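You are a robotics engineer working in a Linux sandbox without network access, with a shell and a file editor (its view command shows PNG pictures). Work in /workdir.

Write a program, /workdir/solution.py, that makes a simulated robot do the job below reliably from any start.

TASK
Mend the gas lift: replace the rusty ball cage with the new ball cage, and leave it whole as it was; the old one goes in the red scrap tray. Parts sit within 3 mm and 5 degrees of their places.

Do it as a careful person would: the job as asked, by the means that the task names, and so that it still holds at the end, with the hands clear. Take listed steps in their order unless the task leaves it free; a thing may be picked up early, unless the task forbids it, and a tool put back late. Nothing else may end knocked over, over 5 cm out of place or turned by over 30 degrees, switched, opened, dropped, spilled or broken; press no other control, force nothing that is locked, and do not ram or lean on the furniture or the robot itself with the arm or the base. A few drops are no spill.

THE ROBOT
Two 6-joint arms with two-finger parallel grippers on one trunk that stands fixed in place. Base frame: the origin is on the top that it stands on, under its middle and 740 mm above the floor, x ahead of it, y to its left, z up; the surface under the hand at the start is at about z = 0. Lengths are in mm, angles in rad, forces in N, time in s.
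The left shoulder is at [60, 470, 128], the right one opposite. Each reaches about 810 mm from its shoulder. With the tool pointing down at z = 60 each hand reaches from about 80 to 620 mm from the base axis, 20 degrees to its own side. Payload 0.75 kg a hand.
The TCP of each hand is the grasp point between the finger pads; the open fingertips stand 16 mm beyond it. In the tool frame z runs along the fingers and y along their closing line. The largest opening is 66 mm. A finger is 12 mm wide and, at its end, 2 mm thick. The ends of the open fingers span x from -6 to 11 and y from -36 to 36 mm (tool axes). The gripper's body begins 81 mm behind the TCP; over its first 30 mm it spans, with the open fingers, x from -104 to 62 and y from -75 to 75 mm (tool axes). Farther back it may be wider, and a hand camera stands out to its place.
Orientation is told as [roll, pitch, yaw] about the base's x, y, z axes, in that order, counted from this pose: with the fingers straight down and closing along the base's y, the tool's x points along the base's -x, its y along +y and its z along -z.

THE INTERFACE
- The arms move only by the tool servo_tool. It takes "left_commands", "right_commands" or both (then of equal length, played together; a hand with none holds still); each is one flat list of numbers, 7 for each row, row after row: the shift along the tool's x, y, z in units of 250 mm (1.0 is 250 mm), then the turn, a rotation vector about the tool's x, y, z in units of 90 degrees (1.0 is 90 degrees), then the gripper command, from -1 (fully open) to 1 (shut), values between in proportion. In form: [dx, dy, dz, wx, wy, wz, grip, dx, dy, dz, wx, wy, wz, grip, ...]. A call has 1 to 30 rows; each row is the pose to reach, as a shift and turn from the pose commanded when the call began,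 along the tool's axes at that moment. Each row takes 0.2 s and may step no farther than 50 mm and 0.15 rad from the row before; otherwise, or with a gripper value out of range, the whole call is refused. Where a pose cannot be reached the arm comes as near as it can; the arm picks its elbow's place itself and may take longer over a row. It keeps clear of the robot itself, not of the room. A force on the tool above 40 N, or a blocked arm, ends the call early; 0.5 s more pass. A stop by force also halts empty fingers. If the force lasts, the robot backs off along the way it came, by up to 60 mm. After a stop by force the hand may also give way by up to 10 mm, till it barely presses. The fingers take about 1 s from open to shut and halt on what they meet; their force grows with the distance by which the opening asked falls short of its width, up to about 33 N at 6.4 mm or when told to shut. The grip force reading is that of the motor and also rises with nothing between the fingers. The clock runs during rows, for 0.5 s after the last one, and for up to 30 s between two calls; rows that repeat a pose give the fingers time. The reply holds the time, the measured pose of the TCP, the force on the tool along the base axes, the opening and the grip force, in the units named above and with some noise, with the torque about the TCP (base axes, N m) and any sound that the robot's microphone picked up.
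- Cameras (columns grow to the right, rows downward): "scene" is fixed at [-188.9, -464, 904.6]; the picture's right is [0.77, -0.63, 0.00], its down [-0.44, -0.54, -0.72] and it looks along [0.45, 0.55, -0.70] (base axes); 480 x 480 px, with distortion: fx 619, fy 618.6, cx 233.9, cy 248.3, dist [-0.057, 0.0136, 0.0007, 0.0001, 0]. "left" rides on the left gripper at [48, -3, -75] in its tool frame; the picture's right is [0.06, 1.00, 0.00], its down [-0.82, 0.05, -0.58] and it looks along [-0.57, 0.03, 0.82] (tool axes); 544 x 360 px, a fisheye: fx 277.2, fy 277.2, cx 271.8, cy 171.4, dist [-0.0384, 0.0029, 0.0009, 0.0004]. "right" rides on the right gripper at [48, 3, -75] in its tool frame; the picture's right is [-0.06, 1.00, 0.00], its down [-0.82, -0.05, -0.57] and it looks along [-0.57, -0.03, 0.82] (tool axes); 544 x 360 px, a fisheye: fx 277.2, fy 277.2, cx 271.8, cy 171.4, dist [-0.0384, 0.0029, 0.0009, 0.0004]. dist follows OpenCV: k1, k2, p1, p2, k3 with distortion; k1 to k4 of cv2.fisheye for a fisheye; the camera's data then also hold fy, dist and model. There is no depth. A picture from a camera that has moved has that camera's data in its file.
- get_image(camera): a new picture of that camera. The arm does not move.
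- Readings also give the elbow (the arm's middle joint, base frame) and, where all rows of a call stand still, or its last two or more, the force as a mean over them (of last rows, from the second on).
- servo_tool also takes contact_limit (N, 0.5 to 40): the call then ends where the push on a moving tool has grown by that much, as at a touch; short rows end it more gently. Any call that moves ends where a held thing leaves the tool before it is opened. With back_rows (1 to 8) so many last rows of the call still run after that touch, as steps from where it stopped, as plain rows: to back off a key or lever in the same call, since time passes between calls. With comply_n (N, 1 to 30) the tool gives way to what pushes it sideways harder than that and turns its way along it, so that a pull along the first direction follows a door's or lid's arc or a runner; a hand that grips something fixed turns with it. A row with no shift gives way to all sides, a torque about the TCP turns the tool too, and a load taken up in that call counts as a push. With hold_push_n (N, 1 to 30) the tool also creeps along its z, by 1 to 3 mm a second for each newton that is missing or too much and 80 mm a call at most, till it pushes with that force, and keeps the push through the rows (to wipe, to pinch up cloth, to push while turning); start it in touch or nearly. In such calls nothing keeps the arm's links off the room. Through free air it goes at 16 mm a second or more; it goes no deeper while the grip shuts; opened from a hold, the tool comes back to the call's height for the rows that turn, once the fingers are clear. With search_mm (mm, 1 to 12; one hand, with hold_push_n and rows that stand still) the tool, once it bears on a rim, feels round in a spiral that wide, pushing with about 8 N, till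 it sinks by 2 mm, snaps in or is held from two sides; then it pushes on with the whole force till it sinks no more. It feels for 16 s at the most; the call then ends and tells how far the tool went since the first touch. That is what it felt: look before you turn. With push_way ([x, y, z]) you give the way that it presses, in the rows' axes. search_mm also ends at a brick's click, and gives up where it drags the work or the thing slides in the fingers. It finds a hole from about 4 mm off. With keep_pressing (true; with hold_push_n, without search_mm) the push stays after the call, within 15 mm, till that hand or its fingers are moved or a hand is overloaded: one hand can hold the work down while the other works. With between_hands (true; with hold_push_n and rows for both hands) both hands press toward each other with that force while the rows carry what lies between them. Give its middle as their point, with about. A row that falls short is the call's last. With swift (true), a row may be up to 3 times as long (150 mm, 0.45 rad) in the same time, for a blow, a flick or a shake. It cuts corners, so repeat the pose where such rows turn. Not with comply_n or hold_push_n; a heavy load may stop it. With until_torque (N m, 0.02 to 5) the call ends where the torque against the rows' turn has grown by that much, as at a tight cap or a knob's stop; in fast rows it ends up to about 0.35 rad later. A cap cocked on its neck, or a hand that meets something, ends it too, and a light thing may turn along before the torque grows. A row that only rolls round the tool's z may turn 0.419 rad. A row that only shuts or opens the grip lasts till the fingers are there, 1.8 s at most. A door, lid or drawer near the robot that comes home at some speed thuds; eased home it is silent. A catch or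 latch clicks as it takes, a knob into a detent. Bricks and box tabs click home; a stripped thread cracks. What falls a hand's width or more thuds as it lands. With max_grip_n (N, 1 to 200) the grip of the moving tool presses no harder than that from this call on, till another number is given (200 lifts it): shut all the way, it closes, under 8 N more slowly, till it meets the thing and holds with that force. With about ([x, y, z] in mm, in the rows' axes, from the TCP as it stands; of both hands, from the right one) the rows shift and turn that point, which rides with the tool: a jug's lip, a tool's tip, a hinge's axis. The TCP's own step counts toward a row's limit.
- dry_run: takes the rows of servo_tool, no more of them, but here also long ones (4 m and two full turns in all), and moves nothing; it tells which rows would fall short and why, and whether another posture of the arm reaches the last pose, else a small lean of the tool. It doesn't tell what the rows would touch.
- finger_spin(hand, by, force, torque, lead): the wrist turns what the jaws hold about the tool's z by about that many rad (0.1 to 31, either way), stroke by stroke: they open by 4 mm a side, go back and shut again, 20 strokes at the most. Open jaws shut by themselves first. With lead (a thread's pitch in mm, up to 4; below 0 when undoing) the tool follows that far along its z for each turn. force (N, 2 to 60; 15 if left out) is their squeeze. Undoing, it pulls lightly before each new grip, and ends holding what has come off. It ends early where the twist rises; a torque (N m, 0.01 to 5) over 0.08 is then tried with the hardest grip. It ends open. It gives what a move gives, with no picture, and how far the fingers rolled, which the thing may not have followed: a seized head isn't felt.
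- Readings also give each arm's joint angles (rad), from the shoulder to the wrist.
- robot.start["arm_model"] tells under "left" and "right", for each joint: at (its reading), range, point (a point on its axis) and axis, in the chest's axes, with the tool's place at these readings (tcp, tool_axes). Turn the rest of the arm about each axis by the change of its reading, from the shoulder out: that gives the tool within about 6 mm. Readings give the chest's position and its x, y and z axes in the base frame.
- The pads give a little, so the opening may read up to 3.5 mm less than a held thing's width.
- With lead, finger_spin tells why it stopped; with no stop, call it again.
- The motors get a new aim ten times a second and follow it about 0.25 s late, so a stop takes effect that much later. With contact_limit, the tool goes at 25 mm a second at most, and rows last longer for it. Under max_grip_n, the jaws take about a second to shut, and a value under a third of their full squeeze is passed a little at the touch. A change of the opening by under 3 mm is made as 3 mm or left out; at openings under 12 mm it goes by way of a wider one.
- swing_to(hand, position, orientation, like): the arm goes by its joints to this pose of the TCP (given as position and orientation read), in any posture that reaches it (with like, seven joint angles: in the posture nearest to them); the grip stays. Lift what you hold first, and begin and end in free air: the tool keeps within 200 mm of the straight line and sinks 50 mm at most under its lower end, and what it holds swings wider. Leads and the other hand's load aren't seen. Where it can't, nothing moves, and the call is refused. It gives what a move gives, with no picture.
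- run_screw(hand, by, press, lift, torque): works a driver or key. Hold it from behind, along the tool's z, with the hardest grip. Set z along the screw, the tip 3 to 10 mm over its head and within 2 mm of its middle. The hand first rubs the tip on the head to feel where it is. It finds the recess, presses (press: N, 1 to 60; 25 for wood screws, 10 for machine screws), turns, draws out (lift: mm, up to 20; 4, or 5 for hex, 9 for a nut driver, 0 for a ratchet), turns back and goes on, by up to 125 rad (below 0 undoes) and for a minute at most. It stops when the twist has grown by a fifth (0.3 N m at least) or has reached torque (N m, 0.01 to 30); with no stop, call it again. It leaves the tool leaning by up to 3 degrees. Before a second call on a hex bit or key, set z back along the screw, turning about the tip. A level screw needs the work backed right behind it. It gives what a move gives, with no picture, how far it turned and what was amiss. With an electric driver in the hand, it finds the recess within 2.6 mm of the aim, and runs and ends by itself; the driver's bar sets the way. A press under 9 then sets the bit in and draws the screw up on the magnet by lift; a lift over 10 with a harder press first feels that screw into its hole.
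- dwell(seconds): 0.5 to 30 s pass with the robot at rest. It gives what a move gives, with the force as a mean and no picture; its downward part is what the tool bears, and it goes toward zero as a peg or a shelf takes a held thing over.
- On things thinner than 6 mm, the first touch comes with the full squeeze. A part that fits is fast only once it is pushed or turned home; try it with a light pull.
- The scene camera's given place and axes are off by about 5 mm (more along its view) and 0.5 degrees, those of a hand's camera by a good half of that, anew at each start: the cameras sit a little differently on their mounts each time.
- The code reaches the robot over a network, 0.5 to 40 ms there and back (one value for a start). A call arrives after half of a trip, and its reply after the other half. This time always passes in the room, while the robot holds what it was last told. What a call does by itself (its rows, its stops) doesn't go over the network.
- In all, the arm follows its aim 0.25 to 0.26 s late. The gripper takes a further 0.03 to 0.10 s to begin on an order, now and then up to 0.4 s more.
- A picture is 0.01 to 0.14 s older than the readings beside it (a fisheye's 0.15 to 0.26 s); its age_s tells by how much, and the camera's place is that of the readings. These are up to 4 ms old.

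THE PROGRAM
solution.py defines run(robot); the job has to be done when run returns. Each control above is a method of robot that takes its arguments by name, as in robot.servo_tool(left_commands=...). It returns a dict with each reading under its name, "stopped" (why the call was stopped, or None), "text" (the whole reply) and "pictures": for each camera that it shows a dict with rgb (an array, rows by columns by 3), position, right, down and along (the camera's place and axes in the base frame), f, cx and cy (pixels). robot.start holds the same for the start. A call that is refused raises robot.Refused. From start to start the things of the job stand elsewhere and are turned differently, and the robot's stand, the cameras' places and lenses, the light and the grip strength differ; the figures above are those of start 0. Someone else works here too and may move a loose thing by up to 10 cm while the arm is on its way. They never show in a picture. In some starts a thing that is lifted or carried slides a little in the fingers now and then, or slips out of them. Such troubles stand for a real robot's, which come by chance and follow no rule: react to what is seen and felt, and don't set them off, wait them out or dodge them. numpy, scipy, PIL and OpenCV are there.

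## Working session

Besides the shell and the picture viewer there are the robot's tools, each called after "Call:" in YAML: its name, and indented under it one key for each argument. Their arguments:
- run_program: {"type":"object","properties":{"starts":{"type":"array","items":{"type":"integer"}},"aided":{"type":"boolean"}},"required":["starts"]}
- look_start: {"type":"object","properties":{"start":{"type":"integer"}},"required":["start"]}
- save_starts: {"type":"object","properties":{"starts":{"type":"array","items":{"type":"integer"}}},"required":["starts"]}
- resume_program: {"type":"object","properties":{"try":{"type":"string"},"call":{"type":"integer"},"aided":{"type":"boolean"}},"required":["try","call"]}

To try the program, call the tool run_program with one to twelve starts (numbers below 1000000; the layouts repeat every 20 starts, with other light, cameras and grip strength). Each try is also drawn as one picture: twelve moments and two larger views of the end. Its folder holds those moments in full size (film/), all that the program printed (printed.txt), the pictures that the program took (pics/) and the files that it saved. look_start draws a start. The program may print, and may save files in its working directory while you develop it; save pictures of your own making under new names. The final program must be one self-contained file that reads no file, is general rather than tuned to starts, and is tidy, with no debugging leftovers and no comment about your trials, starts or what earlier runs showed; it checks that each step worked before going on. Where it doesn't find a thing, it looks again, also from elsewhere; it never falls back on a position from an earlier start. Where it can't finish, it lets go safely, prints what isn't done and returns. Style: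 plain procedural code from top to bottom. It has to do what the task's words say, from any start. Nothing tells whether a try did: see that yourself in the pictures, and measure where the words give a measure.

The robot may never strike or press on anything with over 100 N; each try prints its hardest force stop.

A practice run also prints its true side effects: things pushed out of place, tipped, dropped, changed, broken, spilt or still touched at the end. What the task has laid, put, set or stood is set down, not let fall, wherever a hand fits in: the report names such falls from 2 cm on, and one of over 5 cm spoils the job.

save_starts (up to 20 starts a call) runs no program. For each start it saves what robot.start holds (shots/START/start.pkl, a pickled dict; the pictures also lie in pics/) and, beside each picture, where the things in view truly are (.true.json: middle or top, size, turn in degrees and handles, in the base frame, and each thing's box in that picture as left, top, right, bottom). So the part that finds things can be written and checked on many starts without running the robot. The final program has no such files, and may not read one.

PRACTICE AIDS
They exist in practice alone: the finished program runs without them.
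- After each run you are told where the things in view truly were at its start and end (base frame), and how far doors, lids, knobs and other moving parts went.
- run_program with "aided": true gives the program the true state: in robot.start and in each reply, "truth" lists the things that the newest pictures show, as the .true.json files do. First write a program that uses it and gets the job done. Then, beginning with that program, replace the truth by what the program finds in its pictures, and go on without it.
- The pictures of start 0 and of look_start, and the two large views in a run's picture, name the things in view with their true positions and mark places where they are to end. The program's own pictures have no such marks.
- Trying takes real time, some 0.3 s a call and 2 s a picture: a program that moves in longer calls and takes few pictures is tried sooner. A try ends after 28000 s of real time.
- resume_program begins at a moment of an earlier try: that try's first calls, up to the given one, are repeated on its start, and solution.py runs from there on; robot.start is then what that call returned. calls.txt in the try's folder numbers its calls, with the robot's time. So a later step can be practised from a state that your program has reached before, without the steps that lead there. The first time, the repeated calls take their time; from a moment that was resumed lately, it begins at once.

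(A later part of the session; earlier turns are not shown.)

```bash
cd /workdir; cat src/a_base.py src/b_vision.py
```

```text
"""Replaces the rusty ball cage of the gas lift with the new one, using the right arm and its camera.

Lengths are in mm, in the base frame. A part's foot is the middle of its underside."""
from itertools import islice
from types import SimpleNamespace

import cv2
import numpy as np
from scipy.spatial.transform import Rotation

UP = np.array([0., 0., 1.])

# The arm: its six moving joints, how far friction lets each trail its aim, and how far each may be misread.
JOINTS = [0, 1, 3, 4, 5, 6]
FINE_JOINTS = [0, 2, 4]
PLAY = np.array([3., 17., 8., 4., 5., 4.]) / 1000
MISREADING = np.radians([1.5, .5, .8, 3.5, 1.3, 3.])
DRIFT = np.radians([.25, .25, .3, .4, .4, .4])

# The hand, in tool axes: the middle of the fingertips, a finger's outline and edges, and balls that cover the hand.
HOME_AXES = np.diag([-1., 1., -1.])
FULL_OPENING = 66.
SQUEEZE = 1.6
TIP = np.array([2.5, 0., 16.])
FINGER_OUTLINE = np.array([[8.5, -.8, 16], [8.5, 3, 16], [17, 24, -28], [26, 8, -34], [26, 40, -40], [0, 90, -70],
                           [-30, 60, -70], [-33, 6, -65], [-3, -.8, 16]])
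FINGER_EDGES = np.array([[[6.7, 0, 16], [-1.7, 0, 16]], [[-2.4, 0, 15], [-19.4, 4.75, -30]],
                         [[7.4, 1.85, 16], [13.4, 16.7, -16]]])
BODY_BALLS = np.array([[x, y, -101, 20] for x in np.linspace(-88, 46, 5) for y in np.linspace(-59, 59, 5)])
FINGER_BALLS = np.array([[0, y * side, z, r] for side in (-1, 1)
                         for y, z, r in ((0, 6, 12), (22, 6, 14), (40, -25, 22), (45, -60, 25))] + [[48, 0, -75, 25]])

# The table: the robot's trunk (x, y, radius, top), the TCP's height for crossing it, and places to look from.
TRUNK = [[0, 0, 55, 45], [0, 0, 30, 2000]]
CRUISE = 292.
LOOKOUTS = [(330, 58), (400, 78), (440, 62), (330, 30), (260, 85), (430, 35), (220, 10), (400, 8), (190, 50)]
TRAY_SIZE, TRAY_FLOOR = (90, 130), 4

# The lift: its plate, and cylinders (radius, from, to) for its clamp and for what stays on it.
PLATE = np.array([[56, 60.6, 8], [-56, 60.6, 8], [-56, -60.6, 8], [56, -60.6, 8]])
CLAMP = [(36, 9, 60)]
ROD_TOP = 249.5
CORE = [(14, 60, 148), (5, 150, 196), (11, 200, 212), (13, 212, 216), (4, 216, ROD_TOP - 1), (3, ROD_TOP - 1, ROD_TOP)]

# The loose parts: height of the seat, cylinders, radius of the hole, height of the fingertips' hold, and tint.
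GREY = (.32, .33, .35)
PARTS = {
    'cap': (225, [(27, 0, 27.7), (23.1, 34.5, 35)], 0, 12, GREY),
    'clip': (238, [(10.6, 0, 10)], 4.2, 1.5, (.53, .4, .07)),
    'brass washer': (233, [(14, 0, 4)], 4.6, 0, (.46, .38, .16)),
    'column': (73, [(25, 0, 110), (23, 159, 160)], 4.6, 120, GREY),
    'fibre washer': (226, [(12, 0, 3.5)], 4.6, 1.2, (.59, .21, .2)),
    'race': (222, [(13, 0, 4)], 4.6, 0, GREY),
    'rusty cage': (216, [(12, 0, 6)], 4.6, 2, (.48, .31, .21)),
    'new cage': (216, [(12, 0, 6)], 4.6, 1, GREY),
}


class Trouble(Exception):
    """The job cannot go on."""


class Missed(Exception):
    """A part is not where, or not held as, it should be; the step is worth another try."""


# ---------------------------------------------------------------- geometry

def unit(v):
    return np.asarray(v, float) / np.linalg.norm(v)


def turn(vector):
    return cv2.Rodrigues(np.asarray(vector, float))[0]


def turn_of(R):
    return Rotation.from_matrix(R).as_rotvec()


def at_height(p, z):
    return np.array([p[0], p[1], z], float)


def level(azimuth):
    return np.array([np.cos(np.radians(azimuth)), np.sin(np.radians(azimuth)), 0.])


def tool_axes(azimuth, dip=90.):
    """The fingers point toward the azimuth and dip below level (degrees); they close on a level line."""
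    z = level(azimuth) * np.cos(np.radians(dip)) - UP * np.sin(np.radians(dip))
    y = level(azimuth + 90)
    return np.column_stack([np.cross(y, z), y, z])


# ---------------------------------------------------------------- the arm

def make_arm(robot, hand):
    model, chest = robot.start['arm_model'][hand], np.array(robot.start['chest position'], float)
    arm = SimpleNamespace(
        robot=robot, hand=hand, zero=np.array(model['at'])[JOINTS], limits=np.array(model['range'])[JOINTS],
        points=np.array(model['point'])[JOINTS] + chest, axes=[unit(model['axis'][j]) for j in JOINTS],
        tcp=np.array(model['tcp']) + chest, tool=Rotation.from_matrix(np.array(model['tool_axes']).T).as_matrix(),
        offset=np.zeros(6), sag=np.zeros(6), way=np.zeros(6), grip=-1., drag=0., held=None)
    take_reading(arm, robot.start)
    arm.motor, arm.home = arm.q, (arm.p, arm.R)
    camera = robot.start['pictures'][hand]
    arm.eye = arm.R.T @ (camera['position'] - arm.p)
    arm.lens = turn(turn_of(arm.R.T @ np.column_stack([camera['right'], camera['down'], camera['along']])))
    return arm


def forward(arm, q):
    """Place and axes of the TCP, the Jacobian, and the joints' places."""
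    R, shift, points, axes = np.eye(3), np.zeros(3), [], []
    for point, axis, angle in zip(arm.points, arm.axes, q - arm.zero):
        points.append(R @ point + shift)
        axes.append(R @ axis)
        Q = turn(axis * angle)
        shift, R = shift + R @ (point - Q @ point), R @ Q
    p, points, axes = R @ arm.tcp + shift, np.array(points), np.array(axes)
    return p, R @ arm.tool, np.vstack([np.cross(axes, p - points).T, axes.T]), points


def inverse(arm, p, R, q):
    """Motor angles that truly put the TCP there, or None."""
    weight = np.array([1, 1, 1, 200, 200, 200.])
    for _ in range(40):
        p1, R1, J, _ = forward(arm, q + arm.offset)
        miss, J = np.r_[p - p1, turn_of(R @ R1.T)] * weight, J * weight[:, None]
        if np.abs(miss).max() < .02:
            return q
        change = np.linalg.solve(J.T @ J + 25 * np.eye(6), J.T @ miss)
        q = np.clip(q + change * min(1, .3 / np.abs(change).max()), arm.limits[:, 0] + .05, arm.limits[:, 1] - .05)
    return None


def take_reading(arm, reply):
    """Fuses the read pose and joint angles into one set of motor angles."""
    def read(name):
        return np.array(reply[f'{arm.hand}_{name}'], float)
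    q = read('joint angles')[JOINTS]
    p, R, J, _ = forward(arm, q)
    read_axes = Rotation.from_euler('xyz', read('orientation')).as_matrix() @ HOME_AXES
    weight = 1 / np.array([.08, .08, .08, .002, .002, .002])
    miss, J = np.r_[read('position') - p, turn_of(read_axes @ R.T)] * weight, J * weight[:, None]
    arm.q = q + np.linalg.solve(J.T @ J + np.eye(6) / .0012 ** 2, J.T @ miss)
    arm.reply, arm.force, arm.width = reply, read('ft_force'), float(read('gripper_width'))
    set_offset(arm, arm.offset)


def set_offset(arm, offset):
    """The offset is what the true joint angles have beyond the read ones."""
    arm.offset = offset
    arm.p, arm.R, arm.J, _ = forward(arm, arm.q + offset)


def drive(arm, aims):
    """Plays motor aims as rows, with rows put in between long steps. Tells whether they all ran."""
    rows = []
    for start, end in zip([arm.motor] + aims, aims):
        (p0, R0), (p1, R1) = forward(arm, start)[:2], forward(arm, end)[:2]
        count = 1 + int(max(np.linalg.norm(p1 - p0) / 45, np.linalg.norm(turn_of(R0.T @ R1)) / .135))
        rows += [start + (end - start) * k / count for k in range(1, count + 1)]
    for first in range(0, len(rows), 30):
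        (p0, R0), numbers = forward(arm, arm.motor)[:2], []
        for arm.motor in rows[first:first + 30]:
            p, R = forward(arm, arm.motor)[:2]
            numbers += [*(R0.T @ (p - p0) / 250), *(turn_of(R0.T @ R) / (np.pi / 2)), arm.grip]
        take_reading(arm, arm.robot.servo_tool(**{f'{arm.hand}_commands': [float(x) for x in numbers]}))
        if arm.reply['stopped'] or 'approached as far' in arm.reply['text']:
            arm.motor, arm.way = arm.q, np.zeros(6)
            return False
    return True


def follow(arm, path):
    """Moves along motor angles, leading each joint by its play, and learns how the joints sag."""
    start = arm.q
    ways = np.clip(np.diff([start] + path, axis=0) / .0005, -1, 1)
    aims = [q + arm.sag + PLAY * way for q, way in zip(path, ways)]
    taut = ways[-1] * np.isin(range(6), FINE_JOINTS)
    if not drive(arm, [start + arm.sag + .8 * PLAY * ways[0]] + aims + [aims[-1], path[-1] + arm.sag + PLAY * taut]):
        return False
    arm.way = taut
    arm.sag = np.clip(arm.sag + np.where(np.abs(arm.q - start) > .02, .6, .25) * (path[-1] - arm.q), -.06, .06)
    return True


def nudge(arm, point, shift):
    """Shifts a point of the tool a little, by the three joints with the least play."""
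    J = (arm.J[:3] + np.cross(arm.J[3:].T, arm.R @ point).T)[:, FINE_JOINTS]
    angles = np.zeros(6)
    angles[FINE_JOINTS] = np.linalg.solve(J, shift)
    angles[FINE_JOINTS] *= np.abs(angles[FINE_JOINTS]) * np.linalg.norm(J, axis=0) > .1
    way = np.where(angles == 0, arm.way, np.sign(angles))
    aim, arm.way = arm.motor + angles + .8 * PLAY * (way - arm.way), way
    return drive(arm, [aim])


def set_grip(arm, opening):
    arm.grip = 1 - 2 * min(opening, FULL_OPENING) / FULL_OPENING
    drive(arm, [arm.motor] * 2)


def place_of(arm, point):
    return arm.p + arm.R @ point


def bearing(arm, p):
    """The azimuth of a place as seen from the shoulder, in degrees."""
    return np.degrees(np.arctan2(*(p - arm.points[0])[1::-1]))


# ---------------------------------------------------------------- shapes

def circle(centre, axis, radius, count=48):
    u = unit(np.cross(axis, [.3, 1., .1]))
    v, angle = np.cross(axis, u), np.arange(count)[:, None] * 2 * np.pi / count
    return centre + radius * (np.cos(angle) * u + np.sin(angle) * v), np.cos(angle) * v - np.sin(angle) * u


def segment(p, q, count=12):
    return p + (q - p) * ((np.arange(count) + .5) / count)[:, None], np.tile(unit(q - p), (count, 1))


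def join(lines):
    return tuple(np.concatenate(x) for x in zip(*lines))


def solids_of(shape, foot, axis=UP):
    return [(foot + low * axis, axis, radius, high - low) for radius, low, high in shape]


def outline(eye, solids):
    """Points and tangents on the rims and flanks of cylinders."""
    lines = []
    for foot, axis, radius, height in solids:
        lines += [circle(foot + z * axis, axis, radius) for z in ([0, height] if height > 1.5 else [height])]
        if height > 15:
            out = eye - foot - axis * ((eye - foot) @ axis)
            near = min(radius / np.linalg.norm(out), .999)
            for side in (1, -1):
                p = foot + radius * (near * unit(out) + side * np.sqrt(1 - near ** 2) * np.cross(axis, unit(out)))
                lines.append(segment(p + 2 * axis, p + (height - 2) * axis, int(8 + height / 6)))
    return join(lines)


def hidden(X, eye, solids):
    """Which points lie behind one of the cylinders."""
    behind = np.zeros(len(X), bool)
    for foot, axis, radius, height in solids:
        start_z, ray_z = (eye - foot) @ axis, (X - eye) @ axis + 1e-9
        start, ray = eye - foot - start_z * axis, X - eye - ray_z[:, None] * axis
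        a, b = (ray * ray).sum(1) + 1e-9, ray @ start
        root = np.sqrt(np.maximum(b * b - a * (start @ start - (radius - .15) ** 2), 0))
        ends = np.sort([(.1 - start_z) / ray_z, (height - .1 - start_z) / ray_z], axis=0)
        behind |= np.maximum((-b - root) / a, ends[0]).clip(0) < np.minimum((root - b) / a, ends[1]).clip(None, 1)
    return behind


# ---------------------------------------------------------------- pictures

def make_picture(data):
    rgb = cv2.GaussianBlur(data['rgb'].astype(np.float32), (0, 0), .6)
    return SimpleNamespace(rgb=rgb, data=data, mask=np.zeros(rgb.shape[:2], np.uint8), eye=np.array(data['position']),
                           axes=np.column_stack([data['right'], data['down'], data['along']]))


def project(pic, X):
    """Pixels of points given in the camera's axes."""
    c, k, off_axis = pic.data, pic.data['dist'], np.hypot(X[..., 0], X[..., 1]) + 1e-9
    angle = np.arctan2(off_axis, X[..., 2])
    if c['model'] == 'fisheye':
        size = angle * np.polyval([k[3], k[2], k[1], k[0], 1], angle ** 2)
    else:
        slope = np.tan(np.minimum(angle, 1.))
        size = slope * np.polyval([k[4], k[1], k[0], 1], slope ** 2)
    return X[..., :2] * (size / off_axis)[..., None] * [c['f'], c['fy']] + [c['cx'], c['cy']]


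def pixels(pic, X):
    return project(pic, (X - pic.eye) @ pic.axes)


def sample(image, px):
    return cv2.remap(image, px.astype(np.float32), None, cv2.INTER_LINEAR, borderMode=cv2.BORDER_REPLICATE)


def in_view(pic, px):
    size = np.array(pic.mask.shape[::-1])
    cell = np.clip(px, 0, size - 1).astype(int)
    return ((px > 2) & (px < size - 3)).all(-1) & (pic.mask[cell[..., 1], cell[..., 0]] == 0)


def look(arm):
    """A picture of the hand's camera, with the fingers masked."""
    pic = make_picture(arm.robot.get_image(camera=arm.hand)['pictures'][arm.hand])
    for side in (-1, 1):
        corners = (FINGER_OUTLINE + [0, arm.width / 2, 0]) * [1, side, 1]
        rim = join([segment(p, q) for p, q in zip(corners, np.roll(corners, -1, 0))])[0]
        cv2.fillPoly(pic.mask, [np.round(project(pic, (rim - arm.eye) @ arm.lens)).astype(np.int32)], 1)
    pic.eye, pic.axes = arm.p + arm.R @ arm.eye, arm.R @ arm.lens
    return pic


def image_lines(pic, X, T):
    """Pixels and normals of edge points given in the camera's axes."""
    px = project(pic, X)
    along = project(pic, X + .05 * T) - px
    return px, along[:, ::-1] * [1, -1] / (np.linalg.norm(along, axis=1)[:, None] + 1e-12)


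def nearest_edges(pic, px, normal, reach):
    """Distance along each normal to the likeliest edge, and that edge's contrast."""
    steps = np.arange(-reach - .5, reach + .6, .5)
    at, along = px[:, None] + normal[:, None] * steps[:, None], (normal[:, ::-1] * [1, -1])[:, None]
    profile = sum(sample(pic.rgb, at + k * along) for k in (-1, 0, 1)) / 3
    slope = np.linalg.norm(profile[:, 2:] - profile[:, :-2], axis=2)
    peak = (slope[:, 1:-1] >= slope[:, :-2]) & (slope[:, 1:-1] > slope[:, 2:])
    best = (peak * np.sqrt(slope[:, 1:-1]) * np.exp(-(steps[2:-2] / reach) ** 2)).argmax(1)
    before, top, after = (slope[np.arange(len(px)), best + k] for k in range(3))
    shift = .25 * np.clip((before - after) / (before - 2 * top + after - 1e-6), -1, 1)
    return steps[best + 2] + shift, top * peak.any(1)


def fit_edges(pic, model, mean, spread, start=None, reaches=(6, 4, 3, 2, 2)):
    """Fits a model, which gives points, tangents and which of them show, to the picture's edges.

    The prior is mean + spread @ unit noise. Gives the values, the share of points on an edge, and the new spread."""
    u = np.zeros(len(mean)) if start is None else np.linalg.solve(spread, start - mean)
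    for reach in reaches:
        x = mean + spread @ u
        X, T, shown = model(x, True)
        px, normal = image_lines(pic, X, T)
        shown = shown & in_view(pic, px)
        if shown.sum() < 12:
            return mean, 0., spread
        px, normal = px[shown], normal[shown]
        distance, contrast = nearest_edges(pic, px, normal, reach)
        J = np.column_stack([((project(pic, model(x + e, False)[0][shown]) - px) * normal).sum(1) * 100
                             for e in spread.T / 100])
        miss = distance
        for width in (1, .6, .35, .25):
            weight = np.clip((contrast - 2) / 8, 0, 1) / (1 + (miss / (width * reach)) ** 2) ** 2
            information = J.T @ (J * weight[:, None]) + np.eye(len(u))
            change = np.linalg.solve(information, J.T @ (weight * distance) - u)
            miss = distance - J @ change
        u = u + change
    share = np.mean((np.abs(miss) < .8) & (contrast > 4))
    return mean + spread @ u, share, spread @ np.linalg.cholesky(np.linalg.inv(information))


def edge_field(rgb, valid):
    """Each pixel's edge direction as a doubled angle, about 1 long on clear edges."""
    rgb = cv2.GaussianBlur(rgb, (0, 0), .8)
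    gx, gy = cv2.Sobel(rgb, -1, 1, 0) / 8, cv2.Sobel(rgb, -1, 0, 1) / 8
    field = np.dstack([(gx * gx - gy * gy).sum(2), 2 * (gx * gy).sum(2)])
    return field * (valid / (np.linalg.norm(field, axis=2) + 12))[..., None].astype(np.float32)


def best_shift(field, px, normal, reach):
    """The shift in the picture that lays these points best on its edges, and how well."""
    steps = np.arange(-reach, reach + 1, 1.5)
    shifts = np.stack(np.meshgrid(steps, steps), -1).reshape(-1, 2)
    found = cv2.remap(field, (px + shifts[:, None]).astype(np.float32), None, cv2.INTER_LINEAR)
    match = found[..., 0] * (normal[:, 0] ** 2 - normal[:, 1] ** 2) + found[..., 1] * 2 * normal[:, 0] * normal[:, 1]
    score = (match * np.abs(match)).mean(1)
    return shifts[score.argmax()], score.max()


def top_view(pic, centre, reach, cell):
    """The level plane through the centre as seen from above: colours, what shows, and each cell's place."""
    steps = np.arange(-reach, reach + cell / 2, cell)
    X = centre + np.stack(np.broadcast_arrays(steps, steps[:, None], 0), -1)
    px = pixels(pic, X)
    return sample(pic.rgb, px), in_view(pic, px), X


def tint(rgb):
    """Colour without brightness."""
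    return (rgb + 3.) / (np.sum(rgb + 3., axis=-1, keepdims=True))
```

```bash
cd /workdir; cat src/c_find.py src/d_move.py
```

```text
# ---------------------------------------------------------------- finding things

def calibrate_camera(arm):
    """Finds the camera's true mount from the edges of the open fingers."""
    pic = look(arm)
    pic.mask[:] = 0
    X, T = join([segment(*(edge + [0, arm.width / 2, 0]) * [1, side, 1], 20) for edge in FINGER_EDGES for side in (-1, 1)])

    def model(x, _):
        axes = turn(x[3:]) @ arm.lens
        return (X - x[:3]) @ axes, T @ axes, np.ones(len(X), bool)
    x, share, _ = fit_edges(pic, model, np.r_[arm.eye, 0, 0, 0], np.diag([3, 3, 3, .005, .005, .005]),
                            reaches=(16, 12, 8, 4, 2, 2))
    if share > .7:
        arm.eye, arm.lens = x[:3], turn(x[3:]) @ arm.lens
    return share > .7


def search(pic, part, around, reach):
    """The likeliest places of a part's foot on the level of a given place, best first."""
    cell, score = max(part.radius / 14, np.linalg.norm(around + part.height * UP - pic.eye) / 330), 0.
    for radius, height in [(r, high) for r, _, high in part.shape[-2:]] + [(part.hole, part.height)] * (part.hole > 0):
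        rgb, valid, X = top_view(pic, around + height * UP, reach + 2 * part.radius, cell)
        steps = np.arange(-int(radius / cell) - 3, int(radius / cell) + 4)
        distance, angle = np.hypot(steps, steps[:, None]) * cell, 2 * np.arctan2(steps[:, None], steps)
        ring = np.exp(-((distance - radius) / cell) ** 2)
        field = edge_field(rgb, valid)
        score = score + sum(cv2.filter2D(field[..., k], -1, ring * wave(angle) / ring.sum())
                            for k, wave in enumerate((np.cos, np.sin))) * (1 if radius > part.hole else .4)
    steps = np.arange(-int(part.radius / cell), int(part.radius / cell) + 1) * cell
    face = np.abs(np.hypot(steps, steps[:, None]) - .68 * part.radius) < .15 * part.radius
    colour = tint(cv2.filter2D(rgb, -1, face / face.sum()))
    score = score * np.exp(-(np.linalg.norm(colour - part.tint, axis=2) / .16) ** 2)
    peaks = np.argwhere((score == cv2.dilate(score, np.ones((15, 15)))) & (score > .12))
    return [at_height(X[i, j], around[2]) for i, j in sorted(peaks, key=lambda ij: -score[ij[0], ij[1]])[:4]]


def fit_part(pic, part, foot, axis, spread, blockers=(), reach=0):
    """A part's foot and axis from its edges, and the share of them that fit. The spread is (mm, mm high, rad)."""
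    def pose(x):
        tilted = turn([x[3], x[4], 0]) @ axis
        return x[:3] - part.hold * tilted, tilted

    def model(x, check):
        foot, axis = pose(x)
        solids = solids_of(part.shape, foot, axis)
        X, T = join([outline(pic.eye, solids)] + [circle(foot + part.height * axis, axis, part.hole, 24)] * (part.hole > 0))
        return (X - pic.eye) @ pic.axes, T @ pic.axes, check and ~hidden(X, pic.eye, solids + list(blockers))
    mean, spread = np.r_[foot + part.hold * axis, 0, 0], np.diag(np.array(spread)[[0, 0, 1, 2, 2]])
    start = align(pic, model, mean, spread, mean, reach) if reach else mean
    x, share, _ = fit_edges(pic, model, mean, spread, start, (4, 3, 2, 2))
    return *pose(x), share


def align(pic, model, mean, spread, x, reach, groups=(slice(None),)):
    """A rough fit: each group of a model's points is shifted as a whole to where it matches best."""
    field = edge_field(pic.rgb, pic.mask == 0)
    X, T, shown = model(x, True)
    px, normal = image_lines(pic, X, T)
    shown, shift, used = shown & in_view(pic, px), np.zeros_like(px), np.zeros(len(px), bool)
    for group in groups:
        points = np.arange(len(px))[group][shown[group]]
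        if len(points) > 15:
            shift[points], used[points] = best_shift(field, px[points], normal[points], reach)[0], True
    J = np.column_stack([(project(pic, model(x + e, False)[0][used]) - px[used]).ravel() * 100 for e in spread.T / 100])
    pull = J.T @ shift[used].ravel() / 50 - np.linalg.solve(spread, x - mean)
    return x + spread @ np.linalg.solve(J.T @ J / 50 + np.eye(len(x)), pull)


def plate_edges(centre, yaw):
    corners = centre + PLATE @ turn(yaw * UP).T
    return join([segment(.92 * p + .08 * q, .08 * p + .92 * q, 20) for p, q in zip(corners, np.roll(corners, -1, 0))])


def lift_solids(site, centre):
    """The cylinders of the lift as it stands now, leaving out those that the column or the cap covers."""
    shapes = [(CORE, 0)] + [(part.shape, part.seat) for part in site.stack]
    if any(part.name == 'column' for part in site.stack):
        shapes = [(CORE[-2:], 0)] + [(part.shape, part.seat) for part in site.stack if part.seat + part.height > 230]
    return [solid for shape, z in shapes for solid in solids_of(shape, centre + z * UP)]


def fit_lift(arm, pic, site, blockers=(), reaches=()):
    """Fits the joints' offsets and the lift's place and yaw to the lift's edges."""
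    def model(x, check):
        p, R = forward(arm, arm.q + x[:6])[:2]
        eye, axes, centre = p + R @ arm.eye, R @ arm.lens, np.r_[x[6:8], 0]
        solids = lift_solids(site, centre)
        X, T = join([plate_edges(centre, x[8]), outline(eye, solids)])
        shown = check and ~hidden(X, eye, solids + solids_of(CLAMP, centre))
        return (X - eye) @ axes, T @ axes, check and shown & ~hidden(X, eye, [
            (p + R @ foot, R @ axis, radius, height) for foot, axis, radius, height in blockers])
    x = mean = np.r_[arm.offset, site.centre[:2], site.yaw]
    spread = np.linalg.cholesky(site.spread @ site.spread.T + np.diag(np.r_[DRIFT, 0, 0, 0] ** 2))
    for reach in reaches:
        x = align(pic, model, mean, spread, x, reach, (slice(80), slice(80, None)))
    return fit_edges(pic, model, mean, spread, x)


def adopt(arm, pic, site, x, spread):
    set_offset(arm, x[:6])
    site.centre, site.yaw, site.spread = np.r_[x[6:8], 0], x[8], spread
    pic.eye, pic.axes = arm.p + arm.R @ arm.eye, arm.R @ arm.lens


def plate_yaw(pic, centre):
    field, scores = edge_field(pic.rgb, pic.mask == 0), {}
    for yaw in np.radians(np.arange(0, 180, 6)):
        X, T = plate_edges(centre, yaw)
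        scores[yaw] = best_shift(field, *image_lines(pic, (X - pic.eye) @ pic.axes, T @ pic.axes), 30)[1]
    return max(scores, key=scores.get)


# ---------------------------------------------------------------- moving about

def obstacles(site):
    """Rows of x, y, radius and top for the upright things that the arm must keep clear of."""
    rows = list(TRUNK)
    if site.centre is not None:
        rows += [[*site.centre[:2], 48, 62], [*site.centre[:2], 14, ROD_TOP]]
        rows += [[*site.centre[:2], part.radius, part.seat + part.height] for part in site.stack]
    rows += [[*part.place[:2], part.radius, part.place[2] + part.height]
             for part in site.parts.values() if part.place is not None]
    return np.array(rows, float)


def clearance(arm, q, things, with_fingers):
    """The least gap between these things and the forearm and hand, with or without the fingers and their load."""
    p, R, _, joints = forward(arm, q + arm.offset)
    hand = [BODY_BALLS, FINGER_BALLS] if with_fingers else [BODY_BALLS]
    if with_fingers and arm.held:
        part = arm.held
        hand.append([[*(part.foot + part.axis * z), part.radius] for z in np.arange(.8 * part.radius, part.height + 15, 20)])
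    hand = np.concatenate(hand)
    links = np.r_[np.linspace(joints[2], joints[4], 12), np.linspace(joints[4], p - 110 * R[:, 2], 3)]
    X, radii = np.r_[p + hand[:, :3] @ R.T, links], np.r_[hand[:, 3], np.full(len(links), 35.)]
    beside = np.linalg.norm(X[:, None, :2] - things[:, :2], axis=2) - things[:, 2]
    return (np.hypot(beside.clip(0), (X[:, 2:] - things[:, 3]).clip(0)) - radii[:, None]).min()


def straight(arm, q, p, R, stride=30.):
    """Motor angles along the straight line from q to a pose, or None."""
    p0, R0 = forward(arm, q + arm.offset)[:2]
    swing = turn_of(R0.T @ R)
    count, path = 1 + int(max(np.linalg.norm(p - p0) / stride, np.linalg.norm(swing) / .09)), []
    for k in range(1, count + 1):
        q = inverse(arm, p0 + (p - p0) * k / count, R0 @ turn(swing * k / count), q)
        if q is None:
            return None
        path.append(q)
    return path


def reaching(arm, p, R):
    """Motor angles for a pose in the arm's usual posture, or None."""
    return inverse(arm, p, R, np.r_[np.radians(bearing(arm, p)), .3, 1.2, 0, 1.5, 0])


def ladder(arm, p, R, skew):
    """Corners that lead from a pose to the height for crossing: straight up, and on inward where that is out of reach."""
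    cruise, inward = CRUISE + (arm.held.hold if arm.held else 0), -level(bearing(arm, p) + skew)
    upward = [at_height(p, z) for z in np.arange(cruise, p[2], -30.)]
    slanted = [at_height(p + inward * distance, cruise) for distance in range(20, 300, 20)]
    corners = []
    for choices in (upward, slanted):
        if p[2] < cruise and not any(corner[2] == cruise for corner in corners):
            corners += islice((c for c in choices if reaching(arm, c + 8 * UP, R) is not None), 1)
    return [(corner, R) for corner in corners]


def route(arm, site, p, R):
    """Motor angles along a clear way to a pose, or None: direct if it is short, else up, across and down."""
    things = obstacles(site)
    for skew in [None] * int(np.linalg.norm((p - arm.p)[:2]) < 90) + [0, 25, -25]:
        corners = [] if skew is None else ladder(arm, arm.p, arm.R, skew) + ladder(arm, p, R, skew)[::-1]
        path = [arm.q]
        for corner in corners + [(p, R)]:
            sideways = np.linalg.norm((corner[0] - forward(arm, path[-1] + arm.offset)[0])[:2]) > 6
            leg = straight(arm, path[-1], *corner)
            if leg is None or min(clearance(arm, q, things, sideways) for q in leg) < 5:
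                break
            path += leg
        else:
            return path[1:]
    return None


def check_moved(arm, done):
    if arm.held and not grips(arm, arm.held):
        name, arm.held = arm.held.name, None
        raise Missed(f'the {name} slipped out of the fingers')
    if not done:
        raise Missed('the arm was stopped on its way')


def grips(arm, part):
    return abs(arm.width - (2 * part.radius - SQUEEZE)) < (1.1 if part.height < 8 else 2.5)


def travel(arm, site, point, target, R):
    """Brings a point of the tool to the target, clear of everything. Tells whether there was a way."""
    path = route(arm, site, target - R @ point, R)
    if path:
        check_moved(arm, follow(arm, path))
    return bool(path)


def must_travel(arm, site, point, target, R):
    if not travel(arm, site, point, target, R):
        raise Trouble(f'there is no clear way to {np.round(target)}')


def slide(arm, point, target, R=None, stride=12.):
    """Brings a point of the tool straight to the target, where the way is known to be clear."""
    R = arm.R if R is None else R
    path = straight(arm, arm.q, target - R @ point, R, stride)
    if path is None:
        raise Trouble(f'{np.round(target)} is out of reach')
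    check_moved(arm, follow(arm, path))


def rise(arm, height):
    slide(arm, TIP, place_of(arm, TIP) + height * UP)


def descend(arm, point, target, step=2., press=5.):
    """Lowers a point of the tool to the target in short steps, steering it sideways on the way.

    Tells whether it came to bear on something first. Friction shows in the force, so only its rise counts."""
    free, owed = max(arm.force[2], arm.drag), 0.
    while True:
        miss, before = target - place_of(arm, point), arm.p[2]
        if miss[2] > -.5:
            return False
        left = max(-miss[2] - min(owed, 1.5), .6)
        down = left / max(round(left / step), 1)
        check_moved(arm, nudge(arm, point, at_height(.7 * miss, -down)))
        sunk = before - arm.p[2]
        owed = max(owed + down - sunk, 0)
        if sunk < .6 * down and (arm.force[2] > free + press or owed > 1.2 * press):
            return True
        if sunk > .6 * down and owed < 1.5:
            free = arm.drag = max(arm.force[2], .5 * (free + arm.force[2]))


def ease(arm):
    """Takes the push off the tool without lifting it."""
    arm.way = np.zeros(6)
    drive(arm, [np.where(np.isin(range(6), FINE_JOINTS), arm.q + arm.sag, arm.motor)])


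def choose_axes(arm, site, target, dips):
    """The plainest orientation in which the fingertips reach a place with room to spare, or None."""
    things, best = obstacles(site), (-np.inf, None)
    for dip in dips:
        for swivel in (0, 20, -20, 40, -40, 60, -60):
            R = tool_axes(bearing(arm, target) + swivel, dip)
            postures = [reaching(arm, target + z * UP - R @ TIP, R) for z in (-5, 40, 90)]
            if all(q is not None for q in postures):
                gap = min(clearance(arm, q, things, False) for q in postures)
                merit = min(gap, 30) - abs(swivel) / 8 - (dips[0] - dip) / 3
                if gap > 8 and merit > best[0]:
                    best = merit, R
    return best[1]
```

```bash
cd /workdir; cat src/e_job.py src/dev.py
```

```text
# ---------------------------------------------------------------- looking about

def make_part(name):
    seat, shape, hole, hold, colour = PARTS[name]
    column = name == 'column'
    return SimpleNamespace(name=name, seat=seat, shape=shape, hole=hole, hold=hold, tint=np.array(colour), place=None,
                           radius=shape[0][0], height=shape[-1][2], dip=60 if column else 90, point=TIP - [0, 0, 8 * column])


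def around_shoulder(arm, distance, azimuth, z):
    return at_height(arm.points[0] + distance * level(azimuth), z)


def lookouts(arm, site, near=None):
    """Pictures from one place after another: first over a given place and round it, then over the whole table."""
    places = [around_shoulder(arm, distance, azimuth, 270) for distance, azimuth in LOOKOUTS]
    if near is not None:
        out, side = level(bearing(arm, near)), level(bearing(arm, near) + 90)
        places = [near + a * out + b * side + z * UP
                  for a, b, z in ((-25, 0, 75), (-70, 0, 170), (-130, 70, 170), (-130, -70, 170))] + places
    for place in places:
        if travel(arm, site, TIP, place, tool_axes(bearing(arm, place))):
            yield look(arm)


def find_lift(arm, site):
    for distance, azimuth in ((240, 15), (280, 25), (220, 0)):
        must_travel(arm, site, TIP, around_shoulder(arm, distance, azimuth, 240), tool_axes(azimuth))
        if calibrate_camera(arm):
            break
    else:
        raise Trouble("the hand's camera does not show the fingers clearly")
    site.table = np.median(tint(look(arm).rgb[20:120, 170:370]), axis=(0, 1))
    cap = site.parts['cap']
    for distance, azimuth in LOOKOUTS:
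        if travel(arm, site, TIP, around_shoulder(arm, distance, azimuth, 300), tool_axes(azimuth)):
            pic = look(arm)
            for foot in search(pic, cap, at_height(arm.p + 60 * level(azimuth), cap.seat), 160):
                site.centre = at_height(foot, 0)
                site.yaw, site.spread = plate_yaw(pic, site.centre), np.diag(np.r_[MISREADING, 20, 20, .06])
                x, share, spread = fit_lift(arm, pic, site, reaches=(36, 8))
                if share > .6:
                    return adopt(arm, pic, site, x, spread)
            site.centre = None
    raise Trouble('the gas lift was not found')


def look_at_lift(arm, site):
    """A picture of the lift, from which the arm's true pose is corrected."""
    pic = look(arm)
    load = solids_of(arm.held.shape, arm.held.foot, arm.held.axis) if arm.held else []
    for reaches in ((), (10,), (24, 8)):
        x, share, spread = fit_lift(arm, pic, site, load, reaches)
        if share > .55:
            adopt(arm, pic, site, x, spread)
            return pic
    raise Missed('the lift does not look as it should')


def identify(pic, site, part, around, reach):
    """The foot of a part that the picture shows lying within reach of a place, or None."""
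    others = [other.place for other in site.parts.values() if other is not part and other.place is not None]
    fits = []
    for guess in search(pic, part, around, reach):
        foot, _, share = fit_part(pic, part, guess, UP, (6, 8, .02))
        rgb, valid, _ = top_view(pic, at_height(foot, 0), 70, 4)
        on_table = np.mean(np.linalg.norm(tint(rgb[valid]) - site.table, axis=1) < .06) > .15 if valid.any() else False
        if share > .5 and on_table and -10 < foot[2] < 35 and all(np.linalg.norm((foot - p)[:2]) > 15 for p in others):
            fits.append((share - np.linalg.norm(foot - around) / 1500, foot))
    return max(fits, key=lambda fit: fit[0])[1] if fits else None


def find_part(arm, site, part):
    """Finds a loose part and leaves the open fingers above it. Gives the tool's axes for taking it."""
    for pic in lookouts(arm, site, part.place):
        around = at_height(pic.eye + .6 * pic.eye[2] * unit(at_height(pic.axes[:, 2], 0)), 0)
        foot = identify(pic, site, part, around if part.place is None else at_height(around, part.place[2]), pic.eye[2])
        for _ in range(3):
            if foot is None:
                break
            part.place = foot
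            R = choose_axes(arm, site, foot + part.hold * UP, [part.dip])
            if R is None or not travel(arm, site, part.point, foot + (part.height + 25) * UP, R):
                break
            foot = identify(look(arm), site, part, foot, 40)
            if foot is not None and np.linalg.norm((foot - part.place)[:2]) < 10:
                part.place = foot
                return R
    raise Trouble(f'the {part.name} was not found within reach')


def spot_tray(pic):
    """The middle of the red tray's floor and whether the picture shows all of the tray; or None."""
    rgb, valid, X = top_view(pic, at_height(pic.eye + 200 * unit(at_height(pic.axes[:, 2], 0)), 20), 340, 2)
    colour = tint(rgb)
    red = ((colour[..., 0] > .52) & (colour[..., 1] < colour[..., 2] + .07) & valid).astype(np.uint8)
    contours = cv2.findContours(cv2.morphologyEx(red, cv2.MORPH_OPEN, np.ones((5, 5))), cv2.RETR_EXTERNAL, cv2.CHAIN_APPROX_SIMPLE)[0]
    blob = max(contours, key=cv2.contourArea, default=None)
    if blob is None or cv2.contourArea(blob) * 4 < 2500:
        return None
    (column, row), size, _ = cv2.minAreaRect(blob)
    return at_height(X[int(row), int(column)], TRAY_FLOOR), np.abs(np.sort(size) * 2 - TRAY_SIZE).max() < 18


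def find_tray(arm, site):
    for pic in lookouts(arm, site):
        seen = spot_tray(pic)
        if seen and seen[1]:
            return seen[0]
    raise Trouble('the scrap tray was not found')


def is_free(pic, site, spot, radius):
    rgb, valid, X = top_view(pic, spot, radius, 2)
    inside = valid & (np.linalg.norm(X - spot, axis=2) < radius)
    return inside.sum() > 100 and np.mean(np.linalg.norm(tint(rgb[inside]) - site.table, axis=1) > .07) < .03


# ---------------------------------------------------------------- handling the parts

def grasp(arm, part, foot):
    """Shuts the fingers on a part and notes how it sits in them."""
    part.foot, part.axis = arm.R.T @ (at_height(place_of(arm, part.point), foot[2]) - arm.p), arm.R.T @ UP
    set_grip(arm, 0)
    if not grips(arm, part):
        width = arm.width
        set_grip(arm, 2 * part.radius + 12)
        rise(arm, part.height + 10)
        raise Missed(f'the fingers shut to {width:.1f} mm, not on the {part.name}')
    arm.held, part.place = part, None


def measure_load(arm, pic):
    """Measures how the held part sits in the fingers."""
    part = arm.held
    for spread, reach in (((1.5, .8, .03), 0), ((4, 3, .15), 20)):
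        foot, axis, share = fit_part(pic, part, place_of(arm, part.foot), arm.R @ part.axis, spread, reach=reach)
        if share > .55:
            part.foot, part.axis = arm.R.T @ (foot - arm.p), arm.R.T @ axis
            return True
    return False


def release(arm):
    part, arm.held = arm.held, None
    ease(arm)
    set_grip(arm, 2 * part.radius + 12)


def take_off(arm, site, part):
    """Takes the topmost part off the lift."""
    seat, R = site.centre + part.seat * UP, tool_axes(bearing(arm, site.centre), part.dip)
    set_grip(arm, 2 * part.radius + 12)
    must_travel(arm, site, TIP, at_height(seat, max(ROD_TOP, part.seat + part.height) + 14), tool_axes(bearing(arm, seat)))
    pic = look_at_lift(arm, site)
    foot = fit_part(pic, part, seat, UP, (.6, .2, .003), lift_solids(site, site.centre)[:len(CORE)])[0]
    grip = foot + part.hold * UP
    if part.dip < 90:
        slide(arm, part.point, at_height(foot, ROD_TOP + 20), R)
    slide(arm, part.point, grip + 8 * UP, R)
    if descend(arm, part.point, grip - 2 * UP * (part.name == 'brass washer')):
        ease(arm)
    grasp(arm, part, foot)
    site.stack.remove(part)
    slide(arm, part.foot, at_height(place_of(arm, part.foot), ROD_TOP + 14), R)


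def pick_up(arm, site, part):
    """Takes a part from where it lies."""
    set_grip(arm, 2 * part.radius + 14)
    R = find_part(arm, site, part)
    foot = part.place
    flat = foot[2] < 10 and part.hold < 5
    grip = foot + (0 if flat else part.hold) * UP
    slide(arm, part.point, grip + 8 * UP, R)
    if descend(arm, part.point, grip - 8 * flat * UP):
        ease(arm)
        foot = at_height(foot, place_of(arm, TIP)[2]) if flat else foot
    grasp(arm, part, foot)
    rise(arm, 35)


def set_down(arm, site, spot, R):
    """Lowers the held part onto a place and lets go."""
    part = arm.held
    must_travel(arm, site, part.foot, spot + 12 * UP, R)
    if not descend(arm, part.foot, spot - 12 * UP):
        raise Missed(f'nothing bears the {part.name}')
    part.place = place_of(arm, part.foot)
    release(arm)
    rise(arm, part.height - part.hold + 20)


def park(arm, site):
    """Sets the held part down on a free place of the table."""
    part = arm.held
    for distance in (420, 370) if part.height > 50 else (250, 315, 190):
        for azimuth in range(10 if part.height > 50 else 0, 66, 2):
            spot = around_shoulder(arm, distance, azimuth, 0)
            things = obstacles(site)
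            if (np.linalg.norm(things[:, :2] - spot[:2], axis=1) < things[:, 2] + part.radius + 36).any():
                continue
            R = choose_axes(arm, site, spot + part.hold * UP, [part.dip])
            if R is not None and travel(arm, site, part.foot, spot + 110 * UP, R):
                measure_load(arm, look(arm))
                return set_down(arm, site, spot, R)
    raise Trouble(f'there is no free place for the {part.name}')


def scrap(arm, site):
    """Sets the held part down in the scrap tray."""
    spot = find_tray(arm, site)
    R = choose_axes(arm, site, spot, [90, 75, 60])
    if R is None:
        raise Trouble('the scrap tray is out of reach')
    set_down(arm, site, spot, R)


def put_on(arm, site):
    """Threads the held part onto the rod and lowers it to its seat."""
    part = arm.held
    R = tool_axes(bearing(arm, site.centre), part.dip)
    entry = at_height(site.centre, ROD_TOP)
    for attempt in range(5):
        if part.dip < 90:
            must_travel(arm, site, part.foot, entry + 20 * UP - 150 * level(bearing(arm, entry)), R)
        else:
            must_travel(arm, site, part.foot, entry + 30 * UP, R)
        measure_load(arm, look_at_lift(arm, site))
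        entry = at_height(site.centre, ROD_TOP)
        slide(arm, part.foot, entry + 20 * UP, R)
        slide(arm, part.foot, entry + 9 * UP, R)
        seat = at_height(entry, part.seat)
        if part.name == 'clip':
            descend(arm, part.foot, seat - 3 * UP, press=22)
        elif not descend(arm, part.foot, entry - 4 * UP):
            if not descend(arm, part.foot, seat + 5 * UP, step=4, press=7):
                descend(arm, part.foot, seat - 4 * UP, press=22 if part.name == 'cap' else 5)
        if abs(place_of(arm, part.foot)[2] - part.seat) < 2:
            release(arm)
            site.stack.append(part)
            slide(arm, TIP, at_height(place_of(arm, TIP), max(ROD_TOP, part.seat + part.height) + 14))
            return
        slide(arm, part.foot, at_height(place_of(arm, part.foot), ROD_TOP + 15))
    raise Trouble(f'the {part.name} does not go onto the rod')


def carry(arm, site, name, deliver):
    """Takes a part from the lift or the table and delivers it, beginning anew where a step fails."""
    part = site.parts[name]
    for _ in range(5):
        try:
            if arm.held is None:
                (take_off if part in site.stack else pick_up)(arm, site, part)
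            return deliver(arm, site)
        except Missed as missed:
            print(f'{name}: {missed}; trying again')
    raise Trouble(f'the {name} could not be moved')


# ---------------------------------------------------------------- the job

def run(robot):
    arm = make_arm(robot, 'right')
    parts = {name: make_part(name) for name in PARTS}
    covering = ['cap', 'clip', 'brass washer', 'column', 'fibre washer', 'race']
    site = SimpleNamespace(parts=parts, centre=None, stack=[parts[name] for name in ['rusty cage'] + covering[::-1]])
    steps = [(name, park) for name in covering] + [('rusty cage', scrap)]
    steps += [(name, put_on) for name in ['new cage'] + covering[::-1]]
    try:
        find_lift(arm, site)
        while steps:
            carry(arm, site, *steps[0])
            del steps[0]
        travel(arm, site, np.zeros(3), *arm.home)
    except Trouble as trouble:
        print('Stopped:', trouble)


# ---- dev only
import pickle, time, traceback, copy, functools
np.set_printoptions(precision=1, suppress=True, linewidth=200, floatmode='fixed')
D = SimpleNamespace(n=0, calls=0, arm=None, site=None, log=open('log.txt', 'w'), depth=0, t0=time.time())
def LOG(*a):
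    print(f"[{D.calls:4d} {D.arm.reply['clock'] if D.arm else 0:6.1f}]" + ' ' * D.depth, *a, file=D.log, flush=True)
class Counted:
    def __init__(self, robot): self.robot = robot; self.start = robot.start; self.Refused = robot.Refused
    def __getattr__(self, name):
        def call(**k):
            r = getattr(self.robot, name)(**k); D.calls += 1
            if r.get('stopped'): LOG('STOPPED', r['stopped'])
            extra = [l for l in r['text'].split('\n') if any(w in l for w in ('sound', 'hear', 'approached', 'click', 'thud'))]
            if extra: LOG('TEXT', extra)
            if 'truth' in r and name == 'get_image': D.truth = r['truth']
            return r
        return call
def state():
    a = {k: v for k, v in vars(D.arm).items() if k not in ('robot',)}
    a['reply'] = {k: v for k, v in a['reply'].items() if k not in ('pictures', 'truth')}
    return a, D.site
def wrap(name, before=None, after=None):
    f = globals()[name]
    @functools.wraps(f)
    def g(*a, **k):
        if before: before(*a, **k)
        r = f(*a, **k)
        if after: after(r, *a, **k)
        return r
    globals()[name] = g
def truth_of(words):
    return [(t['name'], t.get('centre'), t.get('tilt')) for t in getattr(D, 'truth', []) if any(w in t['name'] for w in words) and 'arm' not in t['name']]
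def after_look(pic, arm):
    D.n += 1; pickle.dump((pic.data, state(), getattr(D, 'truth', None)), open(f'p{D.n:03d}.pkl', 'wb')); LOG(f'look p{D.n:03d} tip', place_of(arm, TIP), 'w', arm.width)
def before_carry(arm, site, name, deliver):
    D.site = site; pickle.dump((state(), D.n), open(f's_{D.calls}.pkl', 'wb')); LOG('=====', name, deliver.__name__, f'real {time.time() - D.t0:.0f}')
def set_site(arm, site): D.arm, D.site = arm, site
wrap('look', after=after_look)
wrap('find_lift', before=set_site)
wrap('carry', before=before_carry)
wrap('calibrate_camera', after=lambda r, arm: LOG('calib', r, arm.eye))
wrap('fit_lift', after=lambda r, arm, *a, **k: LOG(f'fit_lift {r[1]:.2f} moves tip by', (lambda p, R, *_: p + R @ TIP)(*forward(arm, arm.q + r[0][:6])) - place_of(arm, TIP), 'off', np.degrees(r[0][:6]), r[0][6:8]))
wrap('fit_part', after=lambda r, pic, part, foot, *a, **k: LOG(f'fit_part {part.name} {r[2]:.2f}', r[0], 'd', r[0] - foot, 'tilt', np.degrees(r[1][:2])))
wrap('measure_load', after=lambda r, arm, pic: LOG('load', r, arm.held.foot, np.degrees(arm.held.axis[:2])))
wrap('nudge', after=lambda r, arm, point, shift: LOG('  nudge', shift, '->', place_of(arm, point), 'F', arm.force))
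wrap('descend', before=lambda arm, point, target, **k: LOG('descend', place_of(arm, point), 'to', target, k, 'F', arm.force), after=lambda r, arm, point, target, **k: LOG('descended', r, 'miss', place_of(arm, point) - target))
wrap('slide', after=lambda r, arm, point, target, *a, **k: LOG('slide', target, 'miss', place_of(arm, point) - target, 'F', arm.force))
wrap('travel', after=lambda r, arm, site, point, target, R: LOG('travel', r, target, 'miss', place_of(arm, point) - target, np.degrees(turn_of(arm.R @ R.T)), 'sag', arm.sag * 1000))
wrap('set_grip', after=lambda r, arm, w: LOG('grip', w, '->', arm.width, 'tip', place_of(arm, TIP), 'F', arm.force))
wrap('ease', after=lambda r, arm: LOG('ease tip', place_of(arm, TIP), 'F', arm.force))
wrap('spot_tray', after=lambda r, pic: LOG('tray', r))
_print = print
def print(*a, **k):
    _print(*a, **k)
    if 'file' not in k: LOG('PRINT', *a)
_run = run
def run(robot):
    robot = Counted(robot)
    if not RESUME: return _run(robot)
    (a, site), D.n = pickle.load(open(f'/workdir/runs/{RESUME[0]}/s_{RESUME[1]}.pkl', 'rb')); D.calls = RESUME[1]
    arm = SimpleNamespace(**a); arm.robot = robot; set_site(arm, site)
    for name, part in site.parts.items():
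        vars(part).update({k: v for k, v in vars(make_part(name)).items() if k != 'place'})
    covering = ['cap', 'clip', 'brass washer', 'column', 'fibre washer', 'race']
    steps = [(name, park) for name in covering] + [('rusty cage', scrap)] + [(name, put_on) for name in ['new cage'] + covering[::-1]]
    try:
        for step in steps[RESUME[2]:RESUME[3]]: carry(arm, site, *step)
    except Trouble as t: print('Stopped:', t)
    pickle.dump((state(), D.n), open(f's_{D.calls}.pkl', 'wb'))
```

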